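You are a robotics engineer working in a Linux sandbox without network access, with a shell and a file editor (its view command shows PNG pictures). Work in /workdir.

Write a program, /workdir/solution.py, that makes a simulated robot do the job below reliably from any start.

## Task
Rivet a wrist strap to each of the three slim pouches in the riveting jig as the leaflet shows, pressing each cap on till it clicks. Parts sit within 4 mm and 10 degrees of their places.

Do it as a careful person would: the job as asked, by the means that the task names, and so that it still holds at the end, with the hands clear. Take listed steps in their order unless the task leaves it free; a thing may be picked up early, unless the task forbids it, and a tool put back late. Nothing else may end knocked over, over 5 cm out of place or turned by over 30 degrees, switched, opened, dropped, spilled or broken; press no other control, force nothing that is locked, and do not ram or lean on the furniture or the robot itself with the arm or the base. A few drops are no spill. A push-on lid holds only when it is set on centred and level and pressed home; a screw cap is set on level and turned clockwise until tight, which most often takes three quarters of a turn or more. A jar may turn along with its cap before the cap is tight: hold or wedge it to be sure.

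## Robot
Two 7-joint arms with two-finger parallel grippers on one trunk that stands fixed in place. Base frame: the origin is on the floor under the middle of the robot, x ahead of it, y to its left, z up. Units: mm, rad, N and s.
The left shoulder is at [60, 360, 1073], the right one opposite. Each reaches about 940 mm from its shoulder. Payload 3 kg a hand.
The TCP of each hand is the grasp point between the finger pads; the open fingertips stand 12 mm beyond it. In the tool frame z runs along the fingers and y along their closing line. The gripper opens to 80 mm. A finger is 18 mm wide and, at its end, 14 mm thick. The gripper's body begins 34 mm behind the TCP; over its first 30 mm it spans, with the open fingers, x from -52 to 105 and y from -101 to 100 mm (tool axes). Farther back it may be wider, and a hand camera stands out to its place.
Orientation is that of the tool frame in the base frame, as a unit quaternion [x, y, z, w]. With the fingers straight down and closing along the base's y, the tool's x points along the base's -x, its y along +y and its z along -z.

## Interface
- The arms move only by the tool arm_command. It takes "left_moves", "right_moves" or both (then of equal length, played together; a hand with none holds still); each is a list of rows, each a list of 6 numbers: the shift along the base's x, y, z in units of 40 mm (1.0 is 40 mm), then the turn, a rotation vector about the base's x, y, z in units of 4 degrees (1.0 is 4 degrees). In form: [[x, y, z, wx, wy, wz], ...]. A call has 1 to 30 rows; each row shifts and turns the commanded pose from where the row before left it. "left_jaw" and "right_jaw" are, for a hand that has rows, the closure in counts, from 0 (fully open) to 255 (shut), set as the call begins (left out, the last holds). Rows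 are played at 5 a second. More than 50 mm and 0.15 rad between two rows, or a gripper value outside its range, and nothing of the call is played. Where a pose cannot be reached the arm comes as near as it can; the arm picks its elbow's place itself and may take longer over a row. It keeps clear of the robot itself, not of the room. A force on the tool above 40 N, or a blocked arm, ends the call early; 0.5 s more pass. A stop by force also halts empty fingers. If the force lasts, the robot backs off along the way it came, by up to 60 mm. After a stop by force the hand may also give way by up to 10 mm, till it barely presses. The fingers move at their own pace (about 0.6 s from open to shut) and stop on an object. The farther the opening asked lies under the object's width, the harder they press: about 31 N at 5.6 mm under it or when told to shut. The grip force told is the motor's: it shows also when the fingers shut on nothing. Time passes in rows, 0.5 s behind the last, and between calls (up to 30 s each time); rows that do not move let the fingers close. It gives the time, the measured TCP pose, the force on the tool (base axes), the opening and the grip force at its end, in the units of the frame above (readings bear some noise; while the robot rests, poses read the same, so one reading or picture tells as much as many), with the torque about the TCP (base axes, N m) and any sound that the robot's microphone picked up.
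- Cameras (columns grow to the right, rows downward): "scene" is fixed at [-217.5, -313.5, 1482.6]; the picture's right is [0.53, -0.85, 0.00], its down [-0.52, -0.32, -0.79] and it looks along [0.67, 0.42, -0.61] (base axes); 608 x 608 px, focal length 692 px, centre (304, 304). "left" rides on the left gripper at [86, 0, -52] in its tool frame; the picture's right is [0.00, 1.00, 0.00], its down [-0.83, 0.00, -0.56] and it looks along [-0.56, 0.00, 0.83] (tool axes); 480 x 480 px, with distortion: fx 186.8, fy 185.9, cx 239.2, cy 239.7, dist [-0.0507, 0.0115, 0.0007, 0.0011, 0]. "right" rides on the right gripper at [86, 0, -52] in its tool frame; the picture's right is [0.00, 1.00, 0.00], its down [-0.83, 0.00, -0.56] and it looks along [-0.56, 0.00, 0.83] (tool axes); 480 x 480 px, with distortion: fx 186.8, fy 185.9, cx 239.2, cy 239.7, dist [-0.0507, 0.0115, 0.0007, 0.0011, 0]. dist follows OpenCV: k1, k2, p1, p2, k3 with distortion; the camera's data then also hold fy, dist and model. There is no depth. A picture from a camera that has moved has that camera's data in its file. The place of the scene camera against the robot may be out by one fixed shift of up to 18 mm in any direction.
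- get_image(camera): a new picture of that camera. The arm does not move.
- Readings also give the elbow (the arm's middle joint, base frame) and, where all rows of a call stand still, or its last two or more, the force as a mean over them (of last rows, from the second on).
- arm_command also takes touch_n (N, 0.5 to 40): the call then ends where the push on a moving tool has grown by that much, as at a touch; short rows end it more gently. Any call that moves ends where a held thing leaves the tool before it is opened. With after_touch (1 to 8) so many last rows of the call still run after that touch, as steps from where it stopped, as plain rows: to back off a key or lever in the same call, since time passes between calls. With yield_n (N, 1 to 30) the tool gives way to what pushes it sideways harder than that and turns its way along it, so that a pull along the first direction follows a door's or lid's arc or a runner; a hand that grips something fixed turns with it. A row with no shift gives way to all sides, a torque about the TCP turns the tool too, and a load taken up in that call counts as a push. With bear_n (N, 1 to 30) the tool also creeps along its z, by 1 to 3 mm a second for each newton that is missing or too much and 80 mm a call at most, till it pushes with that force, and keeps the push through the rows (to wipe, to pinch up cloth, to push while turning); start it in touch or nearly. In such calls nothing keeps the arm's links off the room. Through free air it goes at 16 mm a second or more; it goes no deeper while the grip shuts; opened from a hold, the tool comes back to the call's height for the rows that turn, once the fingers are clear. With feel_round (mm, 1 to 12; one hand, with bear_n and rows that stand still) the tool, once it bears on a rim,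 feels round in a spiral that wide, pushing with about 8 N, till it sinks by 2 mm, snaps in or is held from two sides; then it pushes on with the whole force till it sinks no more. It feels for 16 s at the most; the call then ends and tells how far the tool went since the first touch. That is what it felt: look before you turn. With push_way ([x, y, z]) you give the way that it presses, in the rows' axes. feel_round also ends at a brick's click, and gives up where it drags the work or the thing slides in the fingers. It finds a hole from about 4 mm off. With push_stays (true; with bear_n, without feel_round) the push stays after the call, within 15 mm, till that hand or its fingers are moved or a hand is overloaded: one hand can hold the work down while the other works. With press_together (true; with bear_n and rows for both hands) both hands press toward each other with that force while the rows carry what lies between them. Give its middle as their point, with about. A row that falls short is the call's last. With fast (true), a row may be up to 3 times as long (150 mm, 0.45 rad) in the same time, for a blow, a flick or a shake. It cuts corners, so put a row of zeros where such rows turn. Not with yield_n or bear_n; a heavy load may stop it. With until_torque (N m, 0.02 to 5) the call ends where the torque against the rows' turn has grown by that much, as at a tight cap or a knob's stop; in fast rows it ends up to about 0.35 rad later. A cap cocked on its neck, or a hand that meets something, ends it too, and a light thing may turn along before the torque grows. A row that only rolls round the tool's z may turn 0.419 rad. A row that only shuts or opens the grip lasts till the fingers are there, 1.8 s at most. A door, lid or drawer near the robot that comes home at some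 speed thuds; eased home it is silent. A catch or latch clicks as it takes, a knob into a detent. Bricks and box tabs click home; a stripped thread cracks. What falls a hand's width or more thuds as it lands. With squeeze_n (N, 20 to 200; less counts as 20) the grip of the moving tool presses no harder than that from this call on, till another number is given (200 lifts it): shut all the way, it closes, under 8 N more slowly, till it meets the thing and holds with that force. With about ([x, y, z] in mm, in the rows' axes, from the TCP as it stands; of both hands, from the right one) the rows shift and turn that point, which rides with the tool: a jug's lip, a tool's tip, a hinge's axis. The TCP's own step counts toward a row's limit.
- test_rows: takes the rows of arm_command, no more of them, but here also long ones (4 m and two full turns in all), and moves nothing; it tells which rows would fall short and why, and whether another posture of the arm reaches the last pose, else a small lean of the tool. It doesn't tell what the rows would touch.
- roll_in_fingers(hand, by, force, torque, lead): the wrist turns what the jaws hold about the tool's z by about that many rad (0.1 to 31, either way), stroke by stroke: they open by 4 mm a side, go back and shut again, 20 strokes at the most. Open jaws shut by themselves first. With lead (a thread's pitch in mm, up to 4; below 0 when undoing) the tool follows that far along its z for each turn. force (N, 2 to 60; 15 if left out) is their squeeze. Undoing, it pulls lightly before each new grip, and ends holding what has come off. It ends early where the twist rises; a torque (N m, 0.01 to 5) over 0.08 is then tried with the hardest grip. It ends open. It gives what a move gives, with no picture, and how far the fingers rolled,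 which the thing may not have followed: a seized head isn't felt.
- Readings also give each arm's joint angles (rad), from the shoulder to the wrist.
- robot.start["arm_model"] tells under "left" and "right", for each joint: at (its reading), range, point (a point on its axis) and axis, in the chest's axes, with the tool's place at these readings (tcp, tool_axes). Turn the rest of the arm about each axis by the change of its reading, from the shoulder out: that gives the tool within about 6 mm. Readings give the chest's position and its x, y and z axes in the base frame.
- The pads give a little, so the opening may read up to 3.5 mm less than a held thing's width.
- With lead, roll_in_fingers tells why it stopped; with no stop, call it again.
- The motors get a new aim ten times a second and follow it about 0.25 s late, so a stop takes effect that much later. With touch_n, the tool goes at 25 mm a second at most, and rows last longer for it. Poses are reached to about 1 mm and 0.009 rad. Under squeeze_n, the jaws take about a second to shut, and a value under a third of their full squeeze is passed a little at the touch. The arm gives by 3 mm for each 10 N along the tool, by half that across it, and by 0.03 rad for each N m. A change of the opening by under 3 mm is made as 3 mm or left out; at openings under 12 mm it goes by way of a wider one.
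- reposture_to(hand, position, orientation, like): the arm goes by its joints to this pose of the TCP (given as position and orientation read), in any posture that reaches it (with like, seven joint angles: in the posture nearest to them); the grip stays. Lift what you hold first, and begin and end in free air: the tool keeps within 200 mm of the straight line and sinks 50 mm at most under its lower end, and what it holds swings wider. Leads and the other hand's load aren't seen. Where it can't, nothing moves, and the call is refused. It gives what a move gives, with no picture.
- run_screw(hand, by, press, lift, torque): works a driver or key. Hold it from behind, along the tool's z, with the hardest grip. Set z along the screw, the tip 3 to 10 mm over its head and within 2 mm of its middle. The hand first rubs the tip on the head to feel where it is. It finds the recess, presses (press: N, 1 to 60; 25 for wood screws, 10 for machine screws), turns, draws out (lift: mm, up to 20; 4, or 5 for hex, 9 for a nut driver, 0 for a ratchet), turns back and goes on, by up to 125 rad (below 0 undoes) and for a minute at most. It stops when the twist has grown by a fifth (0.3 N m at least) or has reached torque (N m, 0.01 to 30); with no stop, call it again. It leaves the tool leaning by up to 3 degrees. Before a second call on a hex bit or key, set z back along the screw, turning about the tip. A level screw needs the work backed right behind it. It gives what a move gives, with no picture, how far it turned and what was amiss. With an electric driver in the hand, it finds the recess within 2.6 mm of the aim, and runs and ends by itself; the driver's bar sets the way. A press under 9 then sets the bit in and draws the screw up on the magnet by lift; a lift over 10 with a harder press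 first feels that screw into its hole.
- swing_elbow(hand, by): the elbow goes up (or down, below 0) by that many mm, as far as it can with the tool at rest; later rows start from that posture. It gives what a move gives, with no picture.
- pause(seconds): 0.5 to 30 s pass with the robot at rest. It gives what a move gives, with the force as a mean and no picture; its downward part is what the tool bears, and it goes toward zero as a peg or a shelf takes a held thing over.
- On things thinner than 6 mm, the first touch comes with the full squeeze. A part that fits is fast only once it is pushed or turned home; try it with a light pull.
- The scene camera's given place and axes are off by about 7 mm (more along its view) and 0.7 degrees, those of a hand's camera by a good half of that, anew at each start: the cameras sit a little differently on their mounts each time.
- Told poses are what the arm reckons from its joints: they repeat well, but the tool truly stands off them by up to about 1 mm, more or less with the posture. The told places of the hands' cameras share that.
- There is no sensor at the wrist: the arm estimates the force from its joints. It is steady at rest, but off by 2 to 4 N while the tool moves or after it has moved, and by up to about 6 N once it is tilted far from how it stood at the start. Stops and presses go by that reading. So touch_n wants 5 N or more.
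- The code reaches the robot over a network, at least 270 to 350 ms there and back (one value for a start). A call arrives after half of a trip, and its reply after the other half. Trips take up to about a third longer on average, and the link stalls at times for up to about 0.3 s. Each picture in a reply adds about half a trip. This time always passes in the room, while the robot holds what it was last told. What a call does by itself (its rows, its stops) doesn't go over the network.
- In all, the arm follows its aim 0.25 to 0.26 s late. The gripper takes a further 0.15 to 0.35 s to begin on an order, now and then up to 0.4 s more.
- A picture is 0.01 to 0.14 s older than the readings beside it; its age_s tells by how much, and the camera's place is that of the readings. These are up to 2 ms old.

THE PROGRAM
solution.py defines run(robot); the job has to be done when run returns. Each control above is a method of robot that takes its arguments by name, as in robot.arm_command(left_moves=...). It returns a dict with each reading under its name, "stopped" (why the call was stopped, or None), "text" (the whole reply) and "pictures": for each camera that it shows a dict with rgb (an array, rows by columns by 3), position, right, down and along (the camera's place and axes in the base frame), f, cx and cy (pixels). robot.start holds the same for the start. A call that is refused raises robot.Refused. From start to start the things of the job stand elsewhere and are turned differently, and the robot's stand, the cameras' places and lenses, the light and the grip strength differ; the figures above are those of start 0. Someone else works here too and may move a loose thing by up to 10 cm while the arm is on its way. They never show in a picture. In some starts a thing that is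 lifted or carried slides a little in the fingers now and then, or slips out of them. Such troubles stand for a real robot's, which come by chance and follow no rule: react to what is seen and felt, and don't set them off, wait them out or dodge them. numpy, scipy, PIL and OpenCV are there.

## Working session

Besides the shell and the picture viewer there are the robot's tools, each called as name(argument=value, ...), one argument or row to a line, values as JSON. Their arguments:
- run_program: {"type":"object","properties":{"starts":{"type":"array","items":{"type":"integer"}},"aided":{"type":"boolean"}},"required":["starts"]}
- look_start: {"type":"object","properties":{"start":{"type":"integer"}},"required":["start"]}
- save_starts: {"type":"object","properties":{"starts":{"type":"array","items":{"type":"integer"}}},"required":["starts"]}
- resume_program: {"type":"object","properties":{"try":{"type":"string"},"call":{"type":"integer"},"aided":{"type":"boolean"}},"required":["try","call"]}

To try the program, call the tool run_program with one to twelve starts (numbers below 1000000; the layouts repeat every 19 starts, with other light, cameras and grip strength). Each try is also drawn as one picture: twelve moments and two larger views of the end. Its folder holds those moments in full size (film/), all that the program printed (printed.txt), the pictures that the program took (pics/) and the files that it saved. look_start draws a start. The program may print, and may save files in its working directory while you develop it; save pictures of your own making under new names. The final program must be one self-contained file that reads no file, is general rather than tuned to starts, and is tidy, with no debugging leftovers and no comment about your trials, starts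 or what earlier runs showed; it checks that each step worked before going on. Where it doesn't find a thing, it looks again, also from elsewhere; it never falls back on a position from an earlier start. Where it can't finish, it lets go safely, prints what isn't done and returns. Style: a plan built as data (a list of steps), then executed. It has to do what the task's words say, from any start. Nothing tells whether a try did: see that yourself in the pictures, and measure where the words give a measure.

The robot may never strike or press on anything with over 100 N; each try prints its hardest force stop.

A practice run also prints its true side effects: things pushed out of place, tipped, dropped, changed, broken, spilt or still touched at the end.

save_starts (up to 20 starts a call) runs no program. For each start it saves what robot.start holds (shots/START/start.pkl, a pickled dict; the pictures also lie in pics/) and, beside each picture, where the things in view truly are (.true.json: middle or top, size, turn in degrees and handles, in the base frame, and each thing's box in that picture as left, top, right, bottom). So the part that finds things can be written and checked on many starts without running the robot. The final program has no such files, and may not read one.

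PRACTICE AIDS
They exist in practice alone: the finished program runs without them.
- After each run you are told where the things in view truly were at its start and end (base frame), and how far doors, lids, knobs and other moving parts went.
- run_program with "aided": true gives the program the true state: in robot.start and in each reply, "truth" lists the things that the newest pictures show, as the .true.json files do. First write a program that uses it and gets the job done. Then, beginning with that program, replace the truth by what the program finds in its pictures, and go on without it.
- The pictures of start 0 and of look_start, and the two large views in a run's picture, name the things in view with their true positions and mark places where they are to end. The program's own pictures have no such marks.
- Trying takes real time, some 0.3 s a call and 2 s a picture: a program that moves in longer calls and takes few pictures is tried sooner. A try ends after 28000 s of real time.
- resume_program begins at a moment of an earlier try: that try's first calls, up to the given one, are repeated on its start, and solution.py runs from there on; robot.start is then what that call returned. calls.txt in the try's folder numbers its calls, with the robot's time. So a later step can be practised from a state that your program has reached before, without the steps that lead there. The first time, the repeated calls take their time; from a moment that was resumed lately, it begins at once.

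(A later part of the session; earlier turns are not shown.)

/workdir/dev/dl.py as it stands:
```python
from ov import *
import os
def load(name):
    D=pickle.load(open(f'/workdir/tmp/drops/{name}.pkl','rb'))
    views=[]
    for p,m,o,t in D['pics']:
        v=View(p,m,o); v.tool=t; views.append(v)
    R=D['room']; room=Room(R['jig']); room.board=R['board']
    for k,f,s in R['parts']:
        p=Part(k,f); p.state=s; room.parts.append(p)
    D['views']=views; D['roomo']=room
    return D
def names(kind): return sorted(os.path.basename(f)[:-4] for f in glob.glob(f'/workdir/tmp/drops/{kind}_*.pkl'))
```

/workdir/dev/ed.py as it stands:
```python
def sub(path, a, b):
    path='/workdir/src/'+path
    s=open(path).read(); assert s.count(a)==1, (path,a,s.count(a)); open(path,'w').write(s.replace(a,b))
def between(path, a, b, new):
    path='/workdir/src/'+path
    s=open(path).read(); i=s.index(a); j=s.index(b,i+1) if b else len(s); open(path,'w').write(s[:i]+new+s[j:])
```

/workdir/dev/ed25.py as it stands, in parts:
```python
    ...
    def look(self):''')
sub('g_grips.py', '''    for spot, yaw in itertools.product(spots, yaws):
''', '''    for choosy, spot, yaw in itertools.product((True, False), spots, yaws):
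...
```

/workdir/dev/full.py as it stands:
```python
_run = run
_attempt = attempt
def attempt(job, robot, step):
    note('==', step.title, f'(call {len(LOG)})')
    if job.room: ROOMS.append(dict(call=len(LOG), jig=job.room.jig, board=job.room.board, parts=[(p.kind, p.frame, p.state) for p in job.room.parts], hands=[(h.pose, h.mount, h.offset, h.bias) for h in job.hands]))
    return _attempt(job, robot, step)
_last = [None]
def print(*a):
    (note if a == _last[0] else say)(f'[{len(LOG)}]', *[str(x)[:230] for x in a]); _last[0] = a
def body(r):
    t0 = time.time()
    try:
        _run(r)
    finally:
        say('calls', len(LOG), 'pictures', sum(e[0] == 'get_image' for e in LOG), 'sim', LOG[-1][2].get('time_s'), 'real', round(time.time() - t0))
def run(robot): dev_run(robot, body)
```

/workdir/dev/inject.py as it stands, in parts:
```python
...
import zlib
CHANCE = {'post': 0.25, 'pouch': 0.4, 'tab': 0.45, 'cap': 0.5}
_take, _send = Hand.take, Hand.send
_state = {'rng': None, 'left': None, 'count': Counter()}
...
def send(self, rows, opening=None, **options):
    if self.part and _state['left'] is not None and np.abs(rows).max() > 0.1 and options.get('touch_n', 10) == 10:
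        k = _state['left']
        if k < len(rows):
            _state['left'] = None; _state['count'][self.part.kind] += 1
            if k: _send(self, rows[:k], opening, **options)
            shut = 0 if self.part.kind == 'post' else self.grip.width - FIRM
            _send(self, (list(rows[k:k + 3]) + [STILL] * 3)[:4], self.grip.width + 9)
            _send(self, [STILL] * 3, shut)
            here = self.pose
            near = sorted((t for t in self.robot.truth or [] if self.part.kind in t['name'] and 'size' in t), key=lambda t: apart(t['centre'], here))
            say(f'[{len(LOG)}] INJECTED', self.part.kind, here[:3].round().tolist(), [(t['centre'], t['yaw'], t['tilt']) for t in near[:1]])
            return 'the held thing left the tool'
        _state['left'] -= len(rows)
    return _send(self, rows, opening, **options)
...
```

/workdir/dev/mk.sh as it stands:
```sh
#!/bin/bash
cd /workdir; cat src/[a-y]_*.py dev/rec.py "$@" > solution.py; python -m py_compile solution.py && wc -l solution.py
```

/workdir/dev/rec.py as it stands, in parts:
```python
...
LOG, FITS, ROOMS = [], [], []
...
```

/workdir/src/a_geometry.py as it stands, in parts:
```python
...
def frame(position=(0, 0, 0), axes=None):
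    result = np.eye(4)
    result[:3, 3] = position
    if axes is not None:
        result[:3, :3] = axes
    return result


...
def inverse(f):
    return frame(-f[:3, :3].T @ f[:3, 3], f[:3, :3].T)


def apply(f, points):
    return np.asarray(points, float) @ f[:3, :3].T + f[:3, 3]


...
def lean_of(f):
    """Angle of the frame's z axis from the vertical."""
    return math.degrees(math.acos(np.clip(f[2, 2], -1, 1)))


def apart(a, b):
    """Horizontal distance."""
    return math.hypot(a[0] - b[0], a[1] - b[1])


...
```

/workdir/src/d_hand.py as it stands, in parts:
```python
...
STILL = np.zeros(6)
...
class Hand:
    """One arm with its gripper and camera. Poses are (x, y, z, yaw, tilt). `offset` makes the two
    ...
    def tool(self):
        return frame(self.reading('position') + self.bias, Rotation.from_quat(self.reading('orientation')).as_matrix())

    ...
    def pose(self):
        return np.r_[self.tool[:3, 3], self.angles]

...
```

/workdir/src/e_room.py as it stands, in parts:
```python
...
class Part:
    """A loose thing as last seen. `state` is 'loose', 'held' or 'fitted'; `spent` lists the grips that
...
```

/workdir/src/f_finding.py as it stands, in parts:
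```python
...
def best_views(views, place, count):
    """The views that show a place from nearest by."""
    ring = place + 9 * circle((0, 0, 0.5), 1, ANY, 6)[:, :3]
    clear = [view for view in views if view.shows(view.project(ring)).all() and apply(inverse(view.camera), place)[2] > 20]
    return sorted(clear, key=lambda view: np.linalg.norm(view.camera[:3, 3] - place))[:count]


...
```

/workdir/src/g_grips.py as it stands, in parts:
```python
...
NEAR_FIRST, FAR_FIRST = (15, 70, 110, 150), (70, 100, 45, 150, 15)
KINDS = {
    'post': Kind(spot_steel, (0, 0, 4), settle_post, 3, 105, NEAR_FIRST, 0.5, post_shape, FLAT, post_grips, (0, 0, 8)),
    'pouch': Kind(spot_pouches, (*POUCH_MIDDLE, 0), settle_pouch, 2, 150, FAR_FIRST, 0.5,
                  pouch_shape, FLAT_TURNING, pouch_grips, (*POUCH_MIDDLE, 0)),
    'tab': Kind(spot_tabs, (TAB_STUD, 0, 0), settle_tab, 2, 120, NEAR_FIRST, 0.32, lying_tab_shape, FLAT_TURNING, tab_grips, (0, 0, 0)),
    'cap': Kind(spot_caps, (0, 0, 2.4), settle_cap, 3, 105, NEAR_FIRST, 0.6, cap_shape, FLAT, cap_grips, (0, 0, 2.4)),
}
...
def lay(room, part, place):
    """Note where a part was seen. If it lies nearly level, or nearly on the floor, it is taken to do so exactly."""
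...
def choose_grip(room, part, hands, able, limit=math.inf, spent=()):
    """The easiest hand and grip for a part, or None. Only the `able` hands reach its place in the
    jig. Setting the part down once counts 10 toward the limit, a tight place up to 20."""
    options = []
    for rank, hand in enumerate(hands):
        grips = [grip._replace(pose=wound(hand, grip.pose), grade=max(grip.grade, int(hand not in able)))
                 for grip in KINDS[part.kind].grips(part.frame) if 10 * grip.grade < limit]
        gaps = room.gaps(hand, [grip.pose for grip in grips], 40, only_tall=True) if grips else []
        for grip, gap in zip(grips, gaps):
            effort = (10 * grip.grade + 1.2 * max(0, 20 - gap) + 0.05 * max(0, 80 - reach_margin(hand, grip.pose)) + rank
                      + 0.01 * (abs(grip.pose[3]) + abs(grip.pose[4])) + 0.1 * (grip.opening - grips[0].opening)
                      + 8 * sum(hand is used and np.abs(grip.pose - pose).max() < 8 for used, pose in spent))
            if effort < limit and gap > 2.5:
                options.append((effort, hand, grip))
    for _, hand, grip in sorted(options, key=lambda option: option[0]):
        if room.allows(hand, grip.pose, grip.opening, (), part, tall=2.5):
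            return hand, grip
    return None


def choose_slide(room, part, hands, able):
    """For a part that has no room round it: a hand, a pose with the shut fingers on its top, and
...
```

```bash
cd /workdir/dev; python - <<'E'
from ed import *
sub('g_grips.py',"settle_cap, 3, 105, NEAR_FIRST, 0.6,","settle_cap, 3, 105, NEAR_FIRST, 0.55,")
s=open('inject.py').read()
s=s.replace("{'post': 0.25, 'pouch': 0.4, 'tab': 0.45, 'cap': 0.5}","{'post': 0.1, 'pouch': 0.4, 'tab': 0.5, 'cap': 0.6}")
s=s.replace("""            shut = 0""","""            if self.part.kind == 'cap' and _state['rng'].random() < 0.5 and self.pose[0] < ROOMS[-1]['jig'][0, 3] + 10:
                axis = self.tool[:3, 1]
                _send(self, [(0, 0, 0.1, *(axis * 1.8))] * 6)
                rows = [STILL] * 30
            shut = 0""")
s=s.replace("""            here = self.pose
""","""            here = self.pose
            ROOMS.append(snapshot(JOB[0]))
""")
open('inject.py','w').write(s)
s=open('full.py').read()
s=s.replace("""    if job.room: ROOMS.append(dict(call=len(LOG), jig=job.room.jig, board=job.room.board, parts=[(p.kind, p.frame, p.state) for p in job.room.parts], hands=[(h.pose, h.mount, h.offset, h.bias) for h in job.hands]))
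""","""    JOB[:] = [job]
    if job.room: ROOMS.append(snapshot(job))
""")
s="""JOB = []
def snapshot(job): return dict(call=len(LOG), jig=job.room.jig, board=job.room.board, parts=[(p.kind, p.frame, p.state) for p in job.room.parts], hands=[(h.pose, h.mount, h.offset, h.bias) for h in job.hands])
"""+s
open('full.py','w').write(s)
E
cat > t70.py <<'E'
from dl import *
import time,lib
for n in names('cap')+names('tab')+names('pouch'):
    D=load(n); kind=D['kind']; room=D['roomo']; t=sorted(D['truth'],key=lambda t:apart(t['centre'],D['at']))[0]; c=np.array(t['centre'],float)
    room.parts=[p for p in room.parts if p.state!='held']; K=KINDS[kind]
    g=min(K.spot(D['views'][:4],room),key=lambda f:apart(f.frame[:3,3],c)).frame
    f=K.settle(best_views(D['views'],c,K.views),g); p=Part(kind,f.frame); room.parts.append(p); lay(room,p,f.frame)
    fake=type('R',(),{'start':D['start']})(); hands=[Hand(fake,n) for n in ('left','right')]
    hands.sort(key=lambda h:apart(h.shoulder,c)); t0=time.time()
    ch=choose_grip(room,p,hands,hands); sl=None if ch else choose_slide(room,p,hands,hands)
    print(n,(p.position-room.jig[:3,3]).round(1),round(lean_of(p.frame)),ch and (ch[0].name,apply(inverse(p.frame),ch[1].pose[:3]).round(),ch[1].pose[3:].round(),ch[1][1:]),sl and sl[1:],round(time.time()-t0,1))
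E
python t70.py
```

```text
cap_83_739 [-24.3 -47.9  10. ] 0 ('left', array([ 0.,  0., 13.]), array([20.,  0.]), (26, 11.7, 0)) None 0.1
cap_83_764 [-30.8 -11.   27. ] 0 ('left', array([-4.,  0., 14.]), array([  0., -15.]), (26, 11.7, 1)) None 0.1
cap_84_294 [  27.5 -246.9    9. ] 0 ('right', array([ 0.,  0., 13.]), array([0., 0.]), (26, 11.7, 0)) None 0.1
cap_84_315 [ -32.7 -101.9   32.1] 146 None (array([ 434.55,   63.44,  784.89, -120.55,    0.  ]), array([-15.25, -25.84,   0.  ,   0.  ,   0.  ])) 0.1
tab_81_223 [ -27.9 -283.9    9. ] 0 None (array([ 445.57, -169.24,  764.69,   -1.43,    0.  ]), array([15.  , -0.38,  0.  ,  0.  ,  0.  ])) 0.1
tab_81_250 [-45.4 -60.1  43.3] 16 ('left', array([-41.,   1.,  12.]), array([-2.,  0.]), (14.0, 7.5, 1)) None 0.0
tab_82_270 [  -3.4 -256.1   21. ] 0 ('right', array([-1., -0., 13.]), array([-1.,  0.]), (27.3, 20.8, 0)) None 0.0
tab_82_388 [-44.8  73.1  19.4] 6 None (array([470.65, 238.03, 775.14,  -2.96,   0.  ]), array([-26.72, -13.64,   0.  ,   0.  ,   0.  ])) 0.5
tab_82_504 [ -26.5 -124.    10. ] 0 ('left', array([ 6.,  0., 13.]), array([1., 0.]), (27.3, 20.8, 1)) None 0.0
tab_83_265 [ -18.6 -134.    10. ] 0 ('right', array([-1.,  0., 13.]), array([-0.,  0.]), (27.3, 20.8, 0)) None 0.0
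tab_83_390 [-45.8 -16.9  22.9] 0 ('left', array([-25.,   0.,  13.]), array([-1.,  0.]), (23.5, 17, 1)) None 0.0
tab_85_287 [ -89.3 -279.5   21.3] 0 ('right', array([-1., -0., 13.]), array([-6.,  0.]), (27.3, 20.8, 0)) None 0.0
tab_85_394 [ -78.8 -245.7    9. ] 0 ('right', array([ 6.,  0., 13.]), array([-5.,  0.]), (27.3, 20.8, 1)) None 0.0
tab_86_213 [   1.  -161.4    0.3] 8 None (array([561.89,  -3.07, 756.78,  -5.76,   0.  ]), array([-17.53, -24.34,   0.  ,   0.  ,   0.  ])) 0.6
tab_86_338 [-44.3  -5.8  31.9] 5 ('left', array([-43.,  -1.,  13.]), array([1., 0.]), (14.0, 7.5, 1)) None 0.0
pouch_76_174 [-81.  510.6   0. ] 0 ('left', array([55., 11., 15.]), array([-115.,    0.]), (68, 46.5, 0)) None 0.1
pouch_81_177 [ 15.4 253.5   0. ] 0 ('left', array([55., 11., 15.]), array([65.,  0.]), (68, 46.5, 0)) None 0.1
pouch_82_195 [-28.8 -95.7  10. ] 0 ('left', array([55., 11., 15.]), array([1., 0.]), (68, 46.5, 0)) None 0.1
pouch_83_124 [-66.5 183.9   0. ] 0 None (array([512.82, 254.88, 774.52,  -4.45,   0.  ]), array([ 8.48, 12.37,  0.  ,  0.  ,  0.  ])) 0.5
pouch_83_143 [-111.9  289.8    0. ] 0 ('left', array([55., 11., 15.]), array([-14.,   0.]), (68, 46.5, 0)) None 0.1
pouch_84_113 [-28.6  94.7  10. ] 0 ('left', array([55., 11., 15.]), array([0., 0.]), (68, 46.5, 0)) None 0.1
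pouch_84_162 [-63.4 257.1  -2.7] 6 ('left', array([55., 11., 15.]), array([-56.,   0.]), (68, 46.5, 1)) None 0.1
pouch_85_207 [-95.2 236.5   0. ] 0 ('left', array([55., 11., 15.]), array([43.,  0.]), (68, 46.5, 0)) None 0.1
pouch_85_240 [ 28.9 335.1   0. ] 0 ('left', array([55., 11., 15.]), array([-73.,   0.]), (68, 46.5, 0)) None 0.1
pouch_86_180 [ -0.7 150.8   0. ] 0 ('left', array([55., 11., 15.]), array([65.,  0.]), (68, 46.5, 0)) None 0.1
```

```bash
cd /workdir/dev; python - <<'E'
from ed import *
sub('g_grips.py',"0.1 * (grip.opening - grips[0].opening)","0.1 * abs(grip.opening - grips[0].opening)")
E
cd ..; dev/mk.sh dev/full.py dev/inject.py; python -m pyflakes solution.py 2>/dev/null | head
```

```text
1965 solution.py
```

run_program(
  starts=[87,88,89,90,91,92],
  aided=true,
)

```text
start 87: the program ran to its end; ended at 4085 s after 1964 calls; force stops 6, the hardest at 40 N; side effects: none; picture: runs/028_start87/film.png
truly, at the start (base frame, mm): rivet post middle [453.0, -121.0, 756.0], turned 152.0 degrees; slim pouch middle [481.0, 342.0, 751.0], turned -167.0 degrees; short strap tab middle [362.0, -158.0, 763.0], turned -174.0 degrees; rivet post middle [530.0, -150.0, 744.0], turned 115.0 degrees; slim pouch middle [641.0, 444.0, 751.0], turned -174.0 degrees; short strap tab middle [367.0, -208.0, 763.0], turned -174.0 degrees; rivet post middle [582.0, -78.0, 747.0], turned -61.0 degrees; slim pouch middle [577.0, 576.0, 751.0], turned 52.0 degrees; short strap tab middle [372.0, -257.0, 763.0], turned -174.0 degrees; rivet cap middle [480.0, -146.0, 763.0], turned -84.0 degrees; rivet cap middle [485.0, -196.0, 763.0], turned -84.0 degrees; rivet cap middle [490.0, -246.0, 763.0], turned -84.0 degrees; strap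 leaflet middle [684.0, 115.0, 888.0], turned -90.0 degrees; rivet board middle [423.0, -202.0, 751.0], turned -84.0 degrees; riveting jig middle [515.0, 115.0, 754.0], turned -90.0 degrees; short wrist strap middle [285.0, -266.0, 744.0]
truly, at the end (base frame, mm): rivet post middle [470.0, 210.0, 764.0], turned 145.0 degrees; slim pouch middle [533.0, 220.0, 761.0], turned 180.0 degrees; rivet post middle [470.0, 20.0, 764.0], turned 167.0 degrees; slim pouch middle [532.0, 30.0, 761.0], turned 180.0 degrees; short strap tab middle [565.0, -274.0, 746.0], turned 98.0 degrees; short strap tab middle [359.0, 281.0, 746.0], turned 51.0 degrees; rivet cap middle [485.0, -196.0, 763.0], turned -84.0 degrees; rivet cap middle [490.0, -246.0, 763.0], turned -84.0 degrees; short wrist strap middle [416.0, 352.0, 746.0]; rivet board middle [423.0, -202.0, 751.0], turned -84.0 degrees
[305] lay a strap tab over the left post: no tab can be got at
[348] INJECTED tab [477.0, 151.0, 815.0] [([461.0, 100.0, 766.0], -157.0, 7)]
[349] lay a strap tab over the left post: the tab slipped out of the fingers
[482] lay a strap tab over the left post: no tab can be got at
[594] lay a strap tab over the middle post: no tab can be got at
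[933] lay a strap tab over the right post: no tab can be got at
[1273] lay a strap tab over the left post: no tab can be got at
[1612] INJECTED cap [545.0, -156.0, 792.0] [([546.0, -155.0, 744.0], -83.0, 0)]
[1613] set a cap on the middle post: the cap slipped out of the fingers
[1636] INJECTED cap [474.0, 114.0, 799.0] [([476.0, 63.0, 754.0], -64.0, 0)]
[1756] INJECTED tab [554.0, -187.0, 813.0] [([579.0, -213.0, 746.0], -32.0, 6)]
[1757] lay a strap tab over the right post: the tab slipped out of the fingers
[1810] lay a strap tab over the right post: the fingers met something beside the tab
[1963] lay a strap tab over the right post: no tab can be got at
[1965] Not done: lay a strap tab over the left post; lay a strap tab over the right post; set a cap on the left post; press the left cap till it clicks; set a cap on the right post; press the right cap till it clicks
calls 1965 pictures 417 sim 4085.0 real 3988

start 88: the program ran to its end; ended at 2879 s after 1364 calls; force stops 4, the hardest at 40 N; side effects: none; picture: runs/028_start88/film.png
truly, at the start (base frame, mm): rivet post middle [557.0, -193.0, 747.0], turned 4.0 degrees; slim pouch middle [528.0, 446.0, 751.0], turned -176.0 degrees; short strap tab middle [404.0, -29.0, 763.0], turned -163.0 degrees; rivet post middle [410.0, -229.0, 747.0], turned 139.0 degrees; slim pouch middle [533.0, 549.0, 751.0], turned -164.0 degrees; short strap tab middle [419.0, -76.0, 763.0], turned -163.0 degrees; rivet post middle [460.0, 6.0, 756.0], turned 159.0 degrees; slim pouch middle [593.0, 692.0, 751.0], turned -139.0 degrees; short strap tab middle [434.0, -124.0, 763.0], turned -163.0 degrees; rivet cap middle [518.0, 6.0, 763.0], turned -73.0 degrees; rivet cap middle [532.0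, -42.0, 763.0], turned -73.0 degrees; rivet cap middle [547.0, -89.0, 763.0], turned -73.0 degrees; strap leaflet middle [684.0, 215.0, 888.0], turned -90.0 degrees; riveting jig middle [515.0, 215.0, 754.0], turned -90.0 degrees; short wrist strap middle [348.0, -150.0, 751.0]; rivet board middle [473.0, -60.0, 751.0], turned -73.0 degrees
truly, at the end (base frame, mm): rivet post middle [470.0, 216.0, 764.0], turned 5.0 degrees; slim pouch middle [532.0, 321.0, 761.0], turned 179.0 degrees; short strap tab middle [466.0, -214.0, 746.0], turned -180.0 degrees; rivet post middle [470.0, 120.0, 764.0], turned 129.0 degrees; slim pouch middle [544.0, 241.0, 761.0], turned 164.0 degrees; short strap tab middle [569.0, -215.0, 746.0], turned -1.0 degrees; slim pouch middle [533.0, 131.0, 761.0], turned -180.0 degrees; short strap tab middle [421.0, 120.0, 768.0], turned -150.0 degrees; rivet cap middle [518.0, 6.0, 763.0], turned -75.0 degrees; rivet cap middle [532.0, -42.0, 763.0], turned -73.0 degrees; rivet cap middle [547.0, -89.0, 763.0], turned -73.0 degrees; short wrist strap middle [375.0, -214.0, 746.0]
[118] INJECTED pouch [540.0, 302.0, 801.0] [([549.0, 314.0, 779.0], -161.0, 1)]
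[119] lay a pouch over the middle post: the pouch slipped out of the fingers
[121] lay a pouch over the middle post: the left arm did not arrive (out of reach)
[163] lay a pouch over the middle post: the pouch does not go into its place
[201] INJECTED pouch [526.0, 131.0, 787.0] [([532.0, 130.0, 761.0], 180.0, 0)]
[202] lay a pouch over the right post: the pouch slipped out of the fingers
[345] lay a strap tab over the left post: no tab can be got at
[687] lay a strap tab over the right post: no tab can be got at
[892] INJECTED tab [458.0, 113.0, 816.0] [([420.0, 119.0, 767.0], -165.0, 21)]
[893] lay a strap tab over the right post: the tab slipped out of the fingers
[909] lay a pouch over the middle post: no clear way for the left arm
[927] lay a strap tab over the left post: the fingers did not get the tab
[1049] lay a strap tab over the left post: no tab can be got at
[1154] lay a strap tab over the right post: no tab can be got at
[1365] Not done: lay a pouch over the middle post; lay a strap tab over the left post; lay a strap tab over the middle post; lay a strap tab over the right post; set a cap on the left post; press the left cap till it clicks; set a cap on
calls 1365 pictures 302 sim 2878.5 real 2445

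start 89: the program ran to its end; ended at 3658 s after 1818 calls; force stops 6, the hardest at 46 N; side effects: none; picture: runs/028_start89/film.png
truly, at the start (base frame, mm): rivet post middle [387.0, -340.0, 747.0], turned -50.0 degrees; slim pouch middle [481.0, 300.0, 751.0], turned -170.0 degrees; short strap tab middle [484.0, -190.0, 763.0], turned -180.0 degrees; rivet post middle [622.0, -383.0, 747.0], turned 11.0 degrees; slim pouch middle [496.0, 404.0, 751.0], turned 171.0 degrees; short strap tab middle [484.0, -240.0, 763.0], turned -180.0 degrees; rivet post middle [346.0, 45.0, 747.0], turned 59.0 degrees; slim pouch middle [628.0, 534.0, 751.0], turned -10.0 degrees; short strap tab middle [484.0, -290.0, 763.0], turned -180.0 degrees; rivet cap middle [602.0, -190.0, 763.0], turned -90.0 degrees; rivet cap middle [602.0, -240.0, 763.0], turned -90.0 degrees; rivet cap middle [602.0, -290.0, 763.0], turned -90.0 degrees; strap leaflet middle [685.0, 65.0, 888.0], turned -90.0 degrees; riveting jig middle [515.0, 65.0, 754.0], turned -90.0 degrees; short wrist strap middle [394.0, -290.0, 751.0]; short wrist strap middle [394.0, -240.0, 751.0]
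truly, at the end (base frame, mm): slim pouch middle [533.0, 170.0, 761.0], turned 180.0 degrees; short strap tab middle [485.0, -366.0, 746.0], turned 179.0 degrees; rivet post middle [470.0, -30.0, 764.0], turned 11.0 degrees; slim pouch middle [532.0, -20.0, 761.0], turned 180.0 degrees; short strap tab middle [448.0, 65.0, 765.0], turned -179.0 degrees; slim pouch middle [533.0, 75.0, 761.0], turned 179.0 degrees; short strap tab middle [370.0, -147.0, 746.0], turned -82.0 degrees; rivet cap middle [481.0, 45.0, 754.0], turned -92.0 degrees; rivet cap middle [470.0, 65.0, 770.0], turned -70.0 degrees; rivet cap middle [602.0, -289.0, 763.0], turned -89.0 degrees; short wrist strap middle [394.0, -364.0, 746.0]; short wrist strap middle [383.0, -237.0, 746.0]
[72] INJECTED post [468.0, 27.0, 797.0] [([454.0, -23.0, 757.0], -50.0, 0)]
[73] set a post into the middle anvil: the post slipped out of the fingers
[160] INJECTED pouch [499.0, 252.0, 795.0] [([486.0, 290.0, 751.0], -155.0, 0)]
[161] lay a pouch over the left post: the pouch slipped out of the fingers
[210] INJECTED pouch [520.0, 211.0, 794.0] [([536.0, 244.0, 751.0], -179.0, 1)]
[211] lay a pouch over the middle post: the pouch slipped out of the fingers
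[401] lay a strap tab over the left post: the tab slipped out of the fingers
[705] lay a strap tab over the middle post: no tab can be got at
[919] lay a strap tab over the right post: no tab can be got at
[953] lay a strap tab over the right post: the tab slipped out of the fingers
[1080] lay a strap tab over the right post: no tab can be got at
[1105] INJECTED cap [475.0, 64.0, 800.0] [([481.0, 45.0, 754.0], -92.0, 0)]
[1106] set a cap on the middle post: the cap slipped out of the fingers
[1179] INJECTED cap [517.0, -130.0, 796.0] [([527.0, -173.0, 753.0], -90.0, 0)]
[1351] lay a strap tab over the left post: no tab can be got at
[1430] lay a strap tab over the left post: the tab slipped out of the fingers
[1458] INJECTED tab [399.0, -88.0, 814.0] [([371.0, -111.0, 746.0], 139.0, 6)]
[1588] lay a strap tab over the right post: no tab can be got at
[1819] Not done: lay a strap tab over the left post; lay a strap tab over the right post; set a cap on the left post; press the left cap till it clicks; set a cap on the right post; press the right cap till it clicks
calls 1819 pictures 434 sim 3657.7 real 3343

start 90: the program ran to its end; ended at 2056 s after 1046 calls; force stops 1, the hardest at 40 N; side effects: none; picture: runs/028_start90/film.png
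truly, at the start (base frame, mm): rivet post middle [646.0, -184.0, 747.0], turned -153.0 degrees; slim pouch middle [410.0, 338.0, 751.0], turned -170.0 degrees; short strap tab middle [389.0, -173.0, 763.0], turned 180.0 degrees; rivet post middle [478.0, -254.0, 756.0], turned 6.0 degrees; slim pouch middle [563.0, 436.0, 751.0], turned -4.0 degrees; short strap tab middle [389.0, -223.0, 763.0], turned 180.0 degrees; rivet post middle [611.0, -226.0, 747.0], turned 158.0 degrees; slim pouch middle [385.0, 611.0, 751.0], turned 18.0 degrees; short strap tab middle [389.0, -273.0, 763.0], turned 180.0 degrees; rivet cap middle [508.0, -174.0, 763.0], turned -90.0 degrees; rivet cap middle [507.0, -224.0, 763.0], turned -90.0 degrees; rivet cap middle [507.0, -274.0, 763.0], turned -90.0 degrees; strap leaflet middle [634.0, 115.0, 888.0], turned -90.0 degrees; riveting jig middle [465.0, 115.0, 754.0], turned -90.0 degrees; short wrist strap middle [299.0, -273.0, 751.0]; rivet board middle [445.0, -224.0, 751.0], turned -90.0 degrees
truly, at the end (base frame, mm): slim pouch middle [483.0, 221.0, 761.0], turned 180.0 degrees; short strap tab middle [398.0, 210.0, 765.0], turned -179.0 degrees; slim pouch middle [482.0, 125.0, 761.0], turned 179.0 degrees; short strap tab middle [398.0, 20.0, 765.0], turned -179.0 degrees; slim pouch middle [483.0, 30.0, 761.0], turned 179.0 degrees; short strap tab middle [397.0, 115.0, 765.0], turned -179.0 degrees; rivet cap middle [420.0, 210.0, 770.0], turned -90.0 degrees; rivet cap middle [420.0, 21.0, 770.0], turned -90.0 degrees; short wrist strap middle [308.0, 208.0, 752.0]; rivet board middle [446.0, -223.0, 751.0], turned -90.0 degrees
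[219] lay a pouch over the right post: the left arm did not arrive (out of reach)
[350] lay a strap tab over the left post: no tab can be got at
[527] lay a strap tab over the middle post: the tab slipped out of the fingers
[547] INJECTED tab [428.0, 19.0, 814.0] [([411.0, -10.0, 753.0], -179.0, 1)]
[663] lay a strap tab over the middle post: no tab can be got at
[778] lay a strap tab over the right post: no tab can be got at
[873] INJECTED cap [458.0, -23.0, 821.0] [([419.0, -20.0, 756.0], -92.0, 87)]
[874] set a cap on the right post: the cap slipped out of the fingers
[1022] set a cap on the middle post: the right arm did not arrive (out of reach)
[1047] set a cap on the middle post: no cap can be got at
[1047] Not done: set a cap on the middle post; press the middle cap till it clicks
calls 1047 pictures 249 sim 2055.5 real 1810

start 91: the program ran to its end; ended at 5778 s after 2574 calls; force stops 2, the hardest at 40 N; side effects: none; picture: runs/028_start91/film.png
truly, at the start (base frame, mm): rivet post middle [415.0, -9.0, 749.0], turned 69.0 degrees; slim pouch middle [352.0, 403.0, 751.0], turned 10.0 degrees; short strap tab middle [370.0, -44.0, 763.0], turned 168.0 degrees; rivet post middle [556.0, -151.0, 747.0], turned -87.0 degrees; slim pouch middle [571.0, 466.0, 751.0], turned -10.0 degrees; short strap tab middle [359.0, -93.0, 763.0], turned 168.0 degrees; rivet post middle [605.0, -122.0, 747.0], turned -2.0 degrees; slim pouch middle [537.0, 564.0, 751.0], turned -177.0 degrees; short strap tab middle [348.0, -142.0, 763.0], turned 168.0 degrees; rivet cap middle [485.0, -69.0, 763.0], turned -102.0 degrees; rivet cap middle [475.0, -118.0, 763.0], turned -102.0 degrees; rivet cap middle [464.0, -167.0, 763.0], turned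 -102.0 degrees; strap leaflet middle [634.0, 165.0, 888.0], turned -90.0 degrees; riveting jig middle [465.0, 165.0, 754.0], turned -90.0 degrees; rivet board middle [414.0, -105.0, 751.0], turned -102.0 degrees; short wrist strap middle [261.0, -123.0, 750.0]
truly, at the end (base frame, mm): slim pouch middle [483.0, 177.0, 761.0], turned 180.0 degrees; short strap tab middle [417.0, -246.0, 746.0], turned 180.0 degrees; short strap tab middle [518.0, -259.0, 746.0], turned 14.0 degrees; slim pouch middle [483.0, 271.0, 761.0], turned 179.0 degrees; short strap tab middle [398.0, 165.0, 765.0], turned -179.0 degrees; rivet cap middle [420.0, 165.0, 770.0], turned -105.0 degrees; rivet cap middle [477.0, -119.0, 763.0], turned -103.0 degrees; rivet cap middle [466.0, -168.0, 763.0], turned -103.0 degrees; short wrist strap middle [326.0, -245.0, 746.0]
[188] INJECTED pouch [490.0, 181.0, 794.0] [([493.0, 185.0, 761.0], 171.0, 0)]
[189] lay a pouch over the middle post: the pouch slipped out of the fingers
[268] INJECTED pouch [486.0, 220.0, 796.0] [([495.0, 225.0, 783.0], -151.0, 1)]
[269] lay a pouch over the right post: the left arm did not arrive (the held thing left the tool)
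[411] lay a strap tab over the left post: no tab can be got at
[779] lay a strap tab over the middle post: no tab can be got at
[1222] lay a strap tab over the right post: no tab can be got at
[1655] lay a strap tab over the left post: no tab can be got at
[2067] lay a strap tab over the middle post: no tab can be got at
[2361] lay a strap tab over the right post: no tab can be got at
[2575] Not done: lay a strap tab over the left post; lay a strap tab over the right post; set a cap on the left post; press the left cap till it clicks; set a cap on the right post; press the right cap till it clicks
calls 2575 pictures 407 sim 5777.7 real 5684

start 92: the program ran to its end; ended at 3407 s after 1552 calls; force stops 0; side effects: none; picture: runs/028_start92/film.png
truly, at the start (base frame, mm): rivet post middle [554.0, -28.0, 747.0], turned 43.0 degrees; slim pouch middle [402.0, 446.0, 751.0], turned -180.0 degrees; short strap tab middle [345.0, -10.0, 763.0], turned -173.0 degrees; rivet post middle [626.0, -167.0, 747.0], turned 106.0 degrees; slim pouch middle [491.0, 532.0, 751.0], turned 168.0 degrees; short strap tab middle [351.0, -60.0, 763.0], turned -173.0 degrees; rivet post middle [555.0, -170.0, 747.0], turned 74.0 degrees; slim pouch middle [532.0, 678.0, 751.0], turned 19.0 degrees; short strap tab middle [357.0, -110.0, 763.0], turned -173.0 degrees; rivet cap middle [463.0, 4.0, 763.0], turned -83.0 degrees; rivet cap middle [469.0, -45.0, 763.0], turned -83.0 degrees; rivet cap middle [475.0, -95.0, 763.0], turned -83.0 degrees; strap leaflet middle [635.0, 215.0, 888.0], turned -90.0 degrees; riveting jig middle [465.0, 215.0, 754.0], turned -90.0 degrees; rivet board middle [407.0, -53.0, 751.0], turned -83.0 degrees; short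 wrist strap middle [257.0, -21.0, 749.0]
truly, at the end (base frame, mm): rivet post middle [420.0, 310.0, 764.0], turned 45.0 degrees; slim pouch middle [482.0, 320.0, 761.0], turned 180.0 degrees; short strap tab middle [316.0, 223.0, 751.0], turned 74.0 degrees; rivet post middle [440.0, 119.0, 754.0], turned 26.0 degrees; slim pouch middle [484.0, 225.0, 761.0], turned 179.0 degrees; short strap tab middle [351.0, -60.0, 763.0], turned -173.0 degrees; rivet post middle [420.0, 215.0, 764.0], turned 74.0 degrees; slim pouch middle [527.0, 649.0, 768.0], turned 98.0 degrees; short strap tab middle [357.0, -110.0, 763.0], turned -173.0 degrees; rivet cap middle [463.0, 4.0, 763.0], turned -83.0 degrees; rivet cap middle [469.0, -45.0, 763.0], turned -83.0 degrees; rivet cap middle [475.0, -95.0, 763.0], turned -83.0 degrees; short wrist strap middle [349.0, 307.0, 757.0]; riveting jig middle [465.0, 215.0, 754.0], turned -90.0 degrees
[58] INJECTED post [475.0, 24.0, 796.0] [([483.0, -12.0, 756.0], 47.0, 0)]
[59] set a post into the left anvil: the post slipped out of the fingers
[119] INJECTED post [509.0, -119.0, 796.0] [([525.0, -170.0, 747.0], 109.0, 0)]
[120] set a post into the right anvil: the post slipped out of the fingers
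[152] INJECTED pouch [455.0, 368.0, 794.0] [([441.0, 396.0, 751.0], -178.0, 0)]
[153] lay a pouch over the left post: the pouch slipped out of the fingers
[224] lay a pouch over the left post: the pouch does not sit in the fingers as it should
[256] INJECTED pouch [488.0, 361.0, 795.0] [([495.0, 401.0, 751.0], -179.0, 0)]
[257] lay a pouch over the middle post: the pouch slipped out of the fingers
[383] lay a pouch over the right post: no pouch can be got at
[407] INJECTED tab [397.0, 57.0, 816.0] [([398.0, 34.0, 755.0], 76.0, 6)]
[408] lay a strap tab over the left post: the tab slipped out of the fingers
[579] lay a strap tab over the left post: no tab can be got at
[904] lay a strap tab over the middle post: no tab can be got at
[953] lay a strap tab over the middle post: the fingers did not get the tab
[977] lay a strap tab over the middle post: the tab slipped out of the fingers
[992] lay a pouch over the right post: no pouch can be got at
[1137] lay a strap tab over the left post: no tab can be got at
[1247] lay a strap tab over the left post: a tab was no longer where it had been
[1266] lay a strap tab over the left post: the fingers did not get the tab
[1310] lay a strap tab over the middle post: the fingers did not get the tab
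[1478] lay a strap tab over the middle post: no tab can be got at
[1502] lay a strap tab over the middle post: a tab was no longer where it had been
[1553] Not done: lay a pouch over the right post; lay a strap tab over the left post; lay a strap tab over the middle post; lay a strap tab over the right post; set a cap on the left post; press the left cap till it clicks; set a cap on 
calls 1553 pictures 314 sim 3406.8 real 2641
```

```bash
cd /workdir; grep -v "^  #\|^  fit" runs/028_start90/notes.txt | awk '/lay a strap tab over the left/{f=1} f' | head -24 | cut -c1-260
```

```text
== lay a strap tab over the left post (call 244)
grip tab [ 409.9  -174.09  761.07] right Grip(pose=array([ 408.9 , -174.09,  773.67,    0.05,    0.  ]), opening=31.8, width=20.8, grade=1)
examined tab [391.72 -94.91 740.07] -> [435.79 -94.81 739.87] 1 5 0.7128252478641312
grip tab [435.79 -94.81 739.87] right Grip(pose=array([434.79, -94.82, 752.56,   0.61,   0.  ]), opening=31.8, width=20.8, grade=1)
examined tab [392.92 -94.85 740.07] -> [436.46 -94.79 740.06] 0 5 0.7624584270640622
grip tab [436.46 -94.79 740.06] right Grip(pose=array([435.46, -94.79, 752.75,  -0.22,   0.  ]), opening=31.8, width=20.8, grade=1)
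examined tab [392.25 -95.09 740.07] -> [435.08 -93.73 740.29] 0 5 0.7593008254400002
grip tab [435.08 -93.73 740.29] right Grip(pose=array([434.08, -93.73, 752.98,   0.08,   0.  ]), opening=31.8, width=20.8, grade=1)
examined tab [393.03 -94.8  740.07] -> [435.93 -93.37 740.06] 0 5 0.7372494477979642
grip tab [435.93 -93.37 740.06] right Grip(pose=array([434.93, -93.37, 752.75,   0.02,   0.  ]), opening=31.8, width=20.8, grade=1)
examined tab [393.5  -94.93 740.07] -> [436.82 -93.76 740.09] 0 5 0.7580381301747485
grip tab [436.82 -93.76 740.09] right Grip(pose=array([435.83, -93.75, 752.79,  -0.47,   0.  ]), opening=31.8, width=20.8, grade=1)
examined tab [393.19 -94.86 740.07] -> [435.96 -94.19 740.03] 2 5 0.7756069481280397
grip tab [435.96 -94.19 740.03] right Grip(pose=array([434.96, -94.23, 752.72,   2.42,   0.  ]), opening=31.8, width=20.8, grade=1)
examined tab [393.85 -94.88 740.07] -> [437.61 -93.81 739.85] 0 5 0.7727748617059772
grip tab [437.61 -93.81 739.85] right Grip(pose=array([436.62, -93.81, 752.54,   0.13,   0.  ]), opening=31.8, width=20.8, grade=1)
examined tab [393.29 -94.95 740.07] -> [436.67 -94.29 740.34] 0 5 0.7568428523354949
[350] lay a strap tab over the left post: no tab can be got at
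== lay a strap tab over the left post (call 350)
grip tab [436.67 -94.29 740.34] right Grip(pose=array([435.68, -94.29, 753.04,   0.3 ,   0.  ]), opening=31.8, width=20.8, grade=1)
examined tab [393.28 -94.88 740.07] -> [436.   -93.95 739.8 ] 0 6 0.7659711247027263
grip tab [436.   -93.95 739.8 ] right Grip(pose=array([435.  , -93.95, 752.5 ,   0.25,   0.  ]), opening=31.8, width=20.8, grade=1)
examined tab [392.84 -94.74 740.07] -> [435.76 -94.63 740.2 ] 0 5 0.7494605694197304
grip tab [435.76 -94.63 740.2 ] right Grip(pose=array([434.76, -94.63, 752.9 ,  -0.03,   0.  ]), opening=31.8, width=20.8, grade=1)
```

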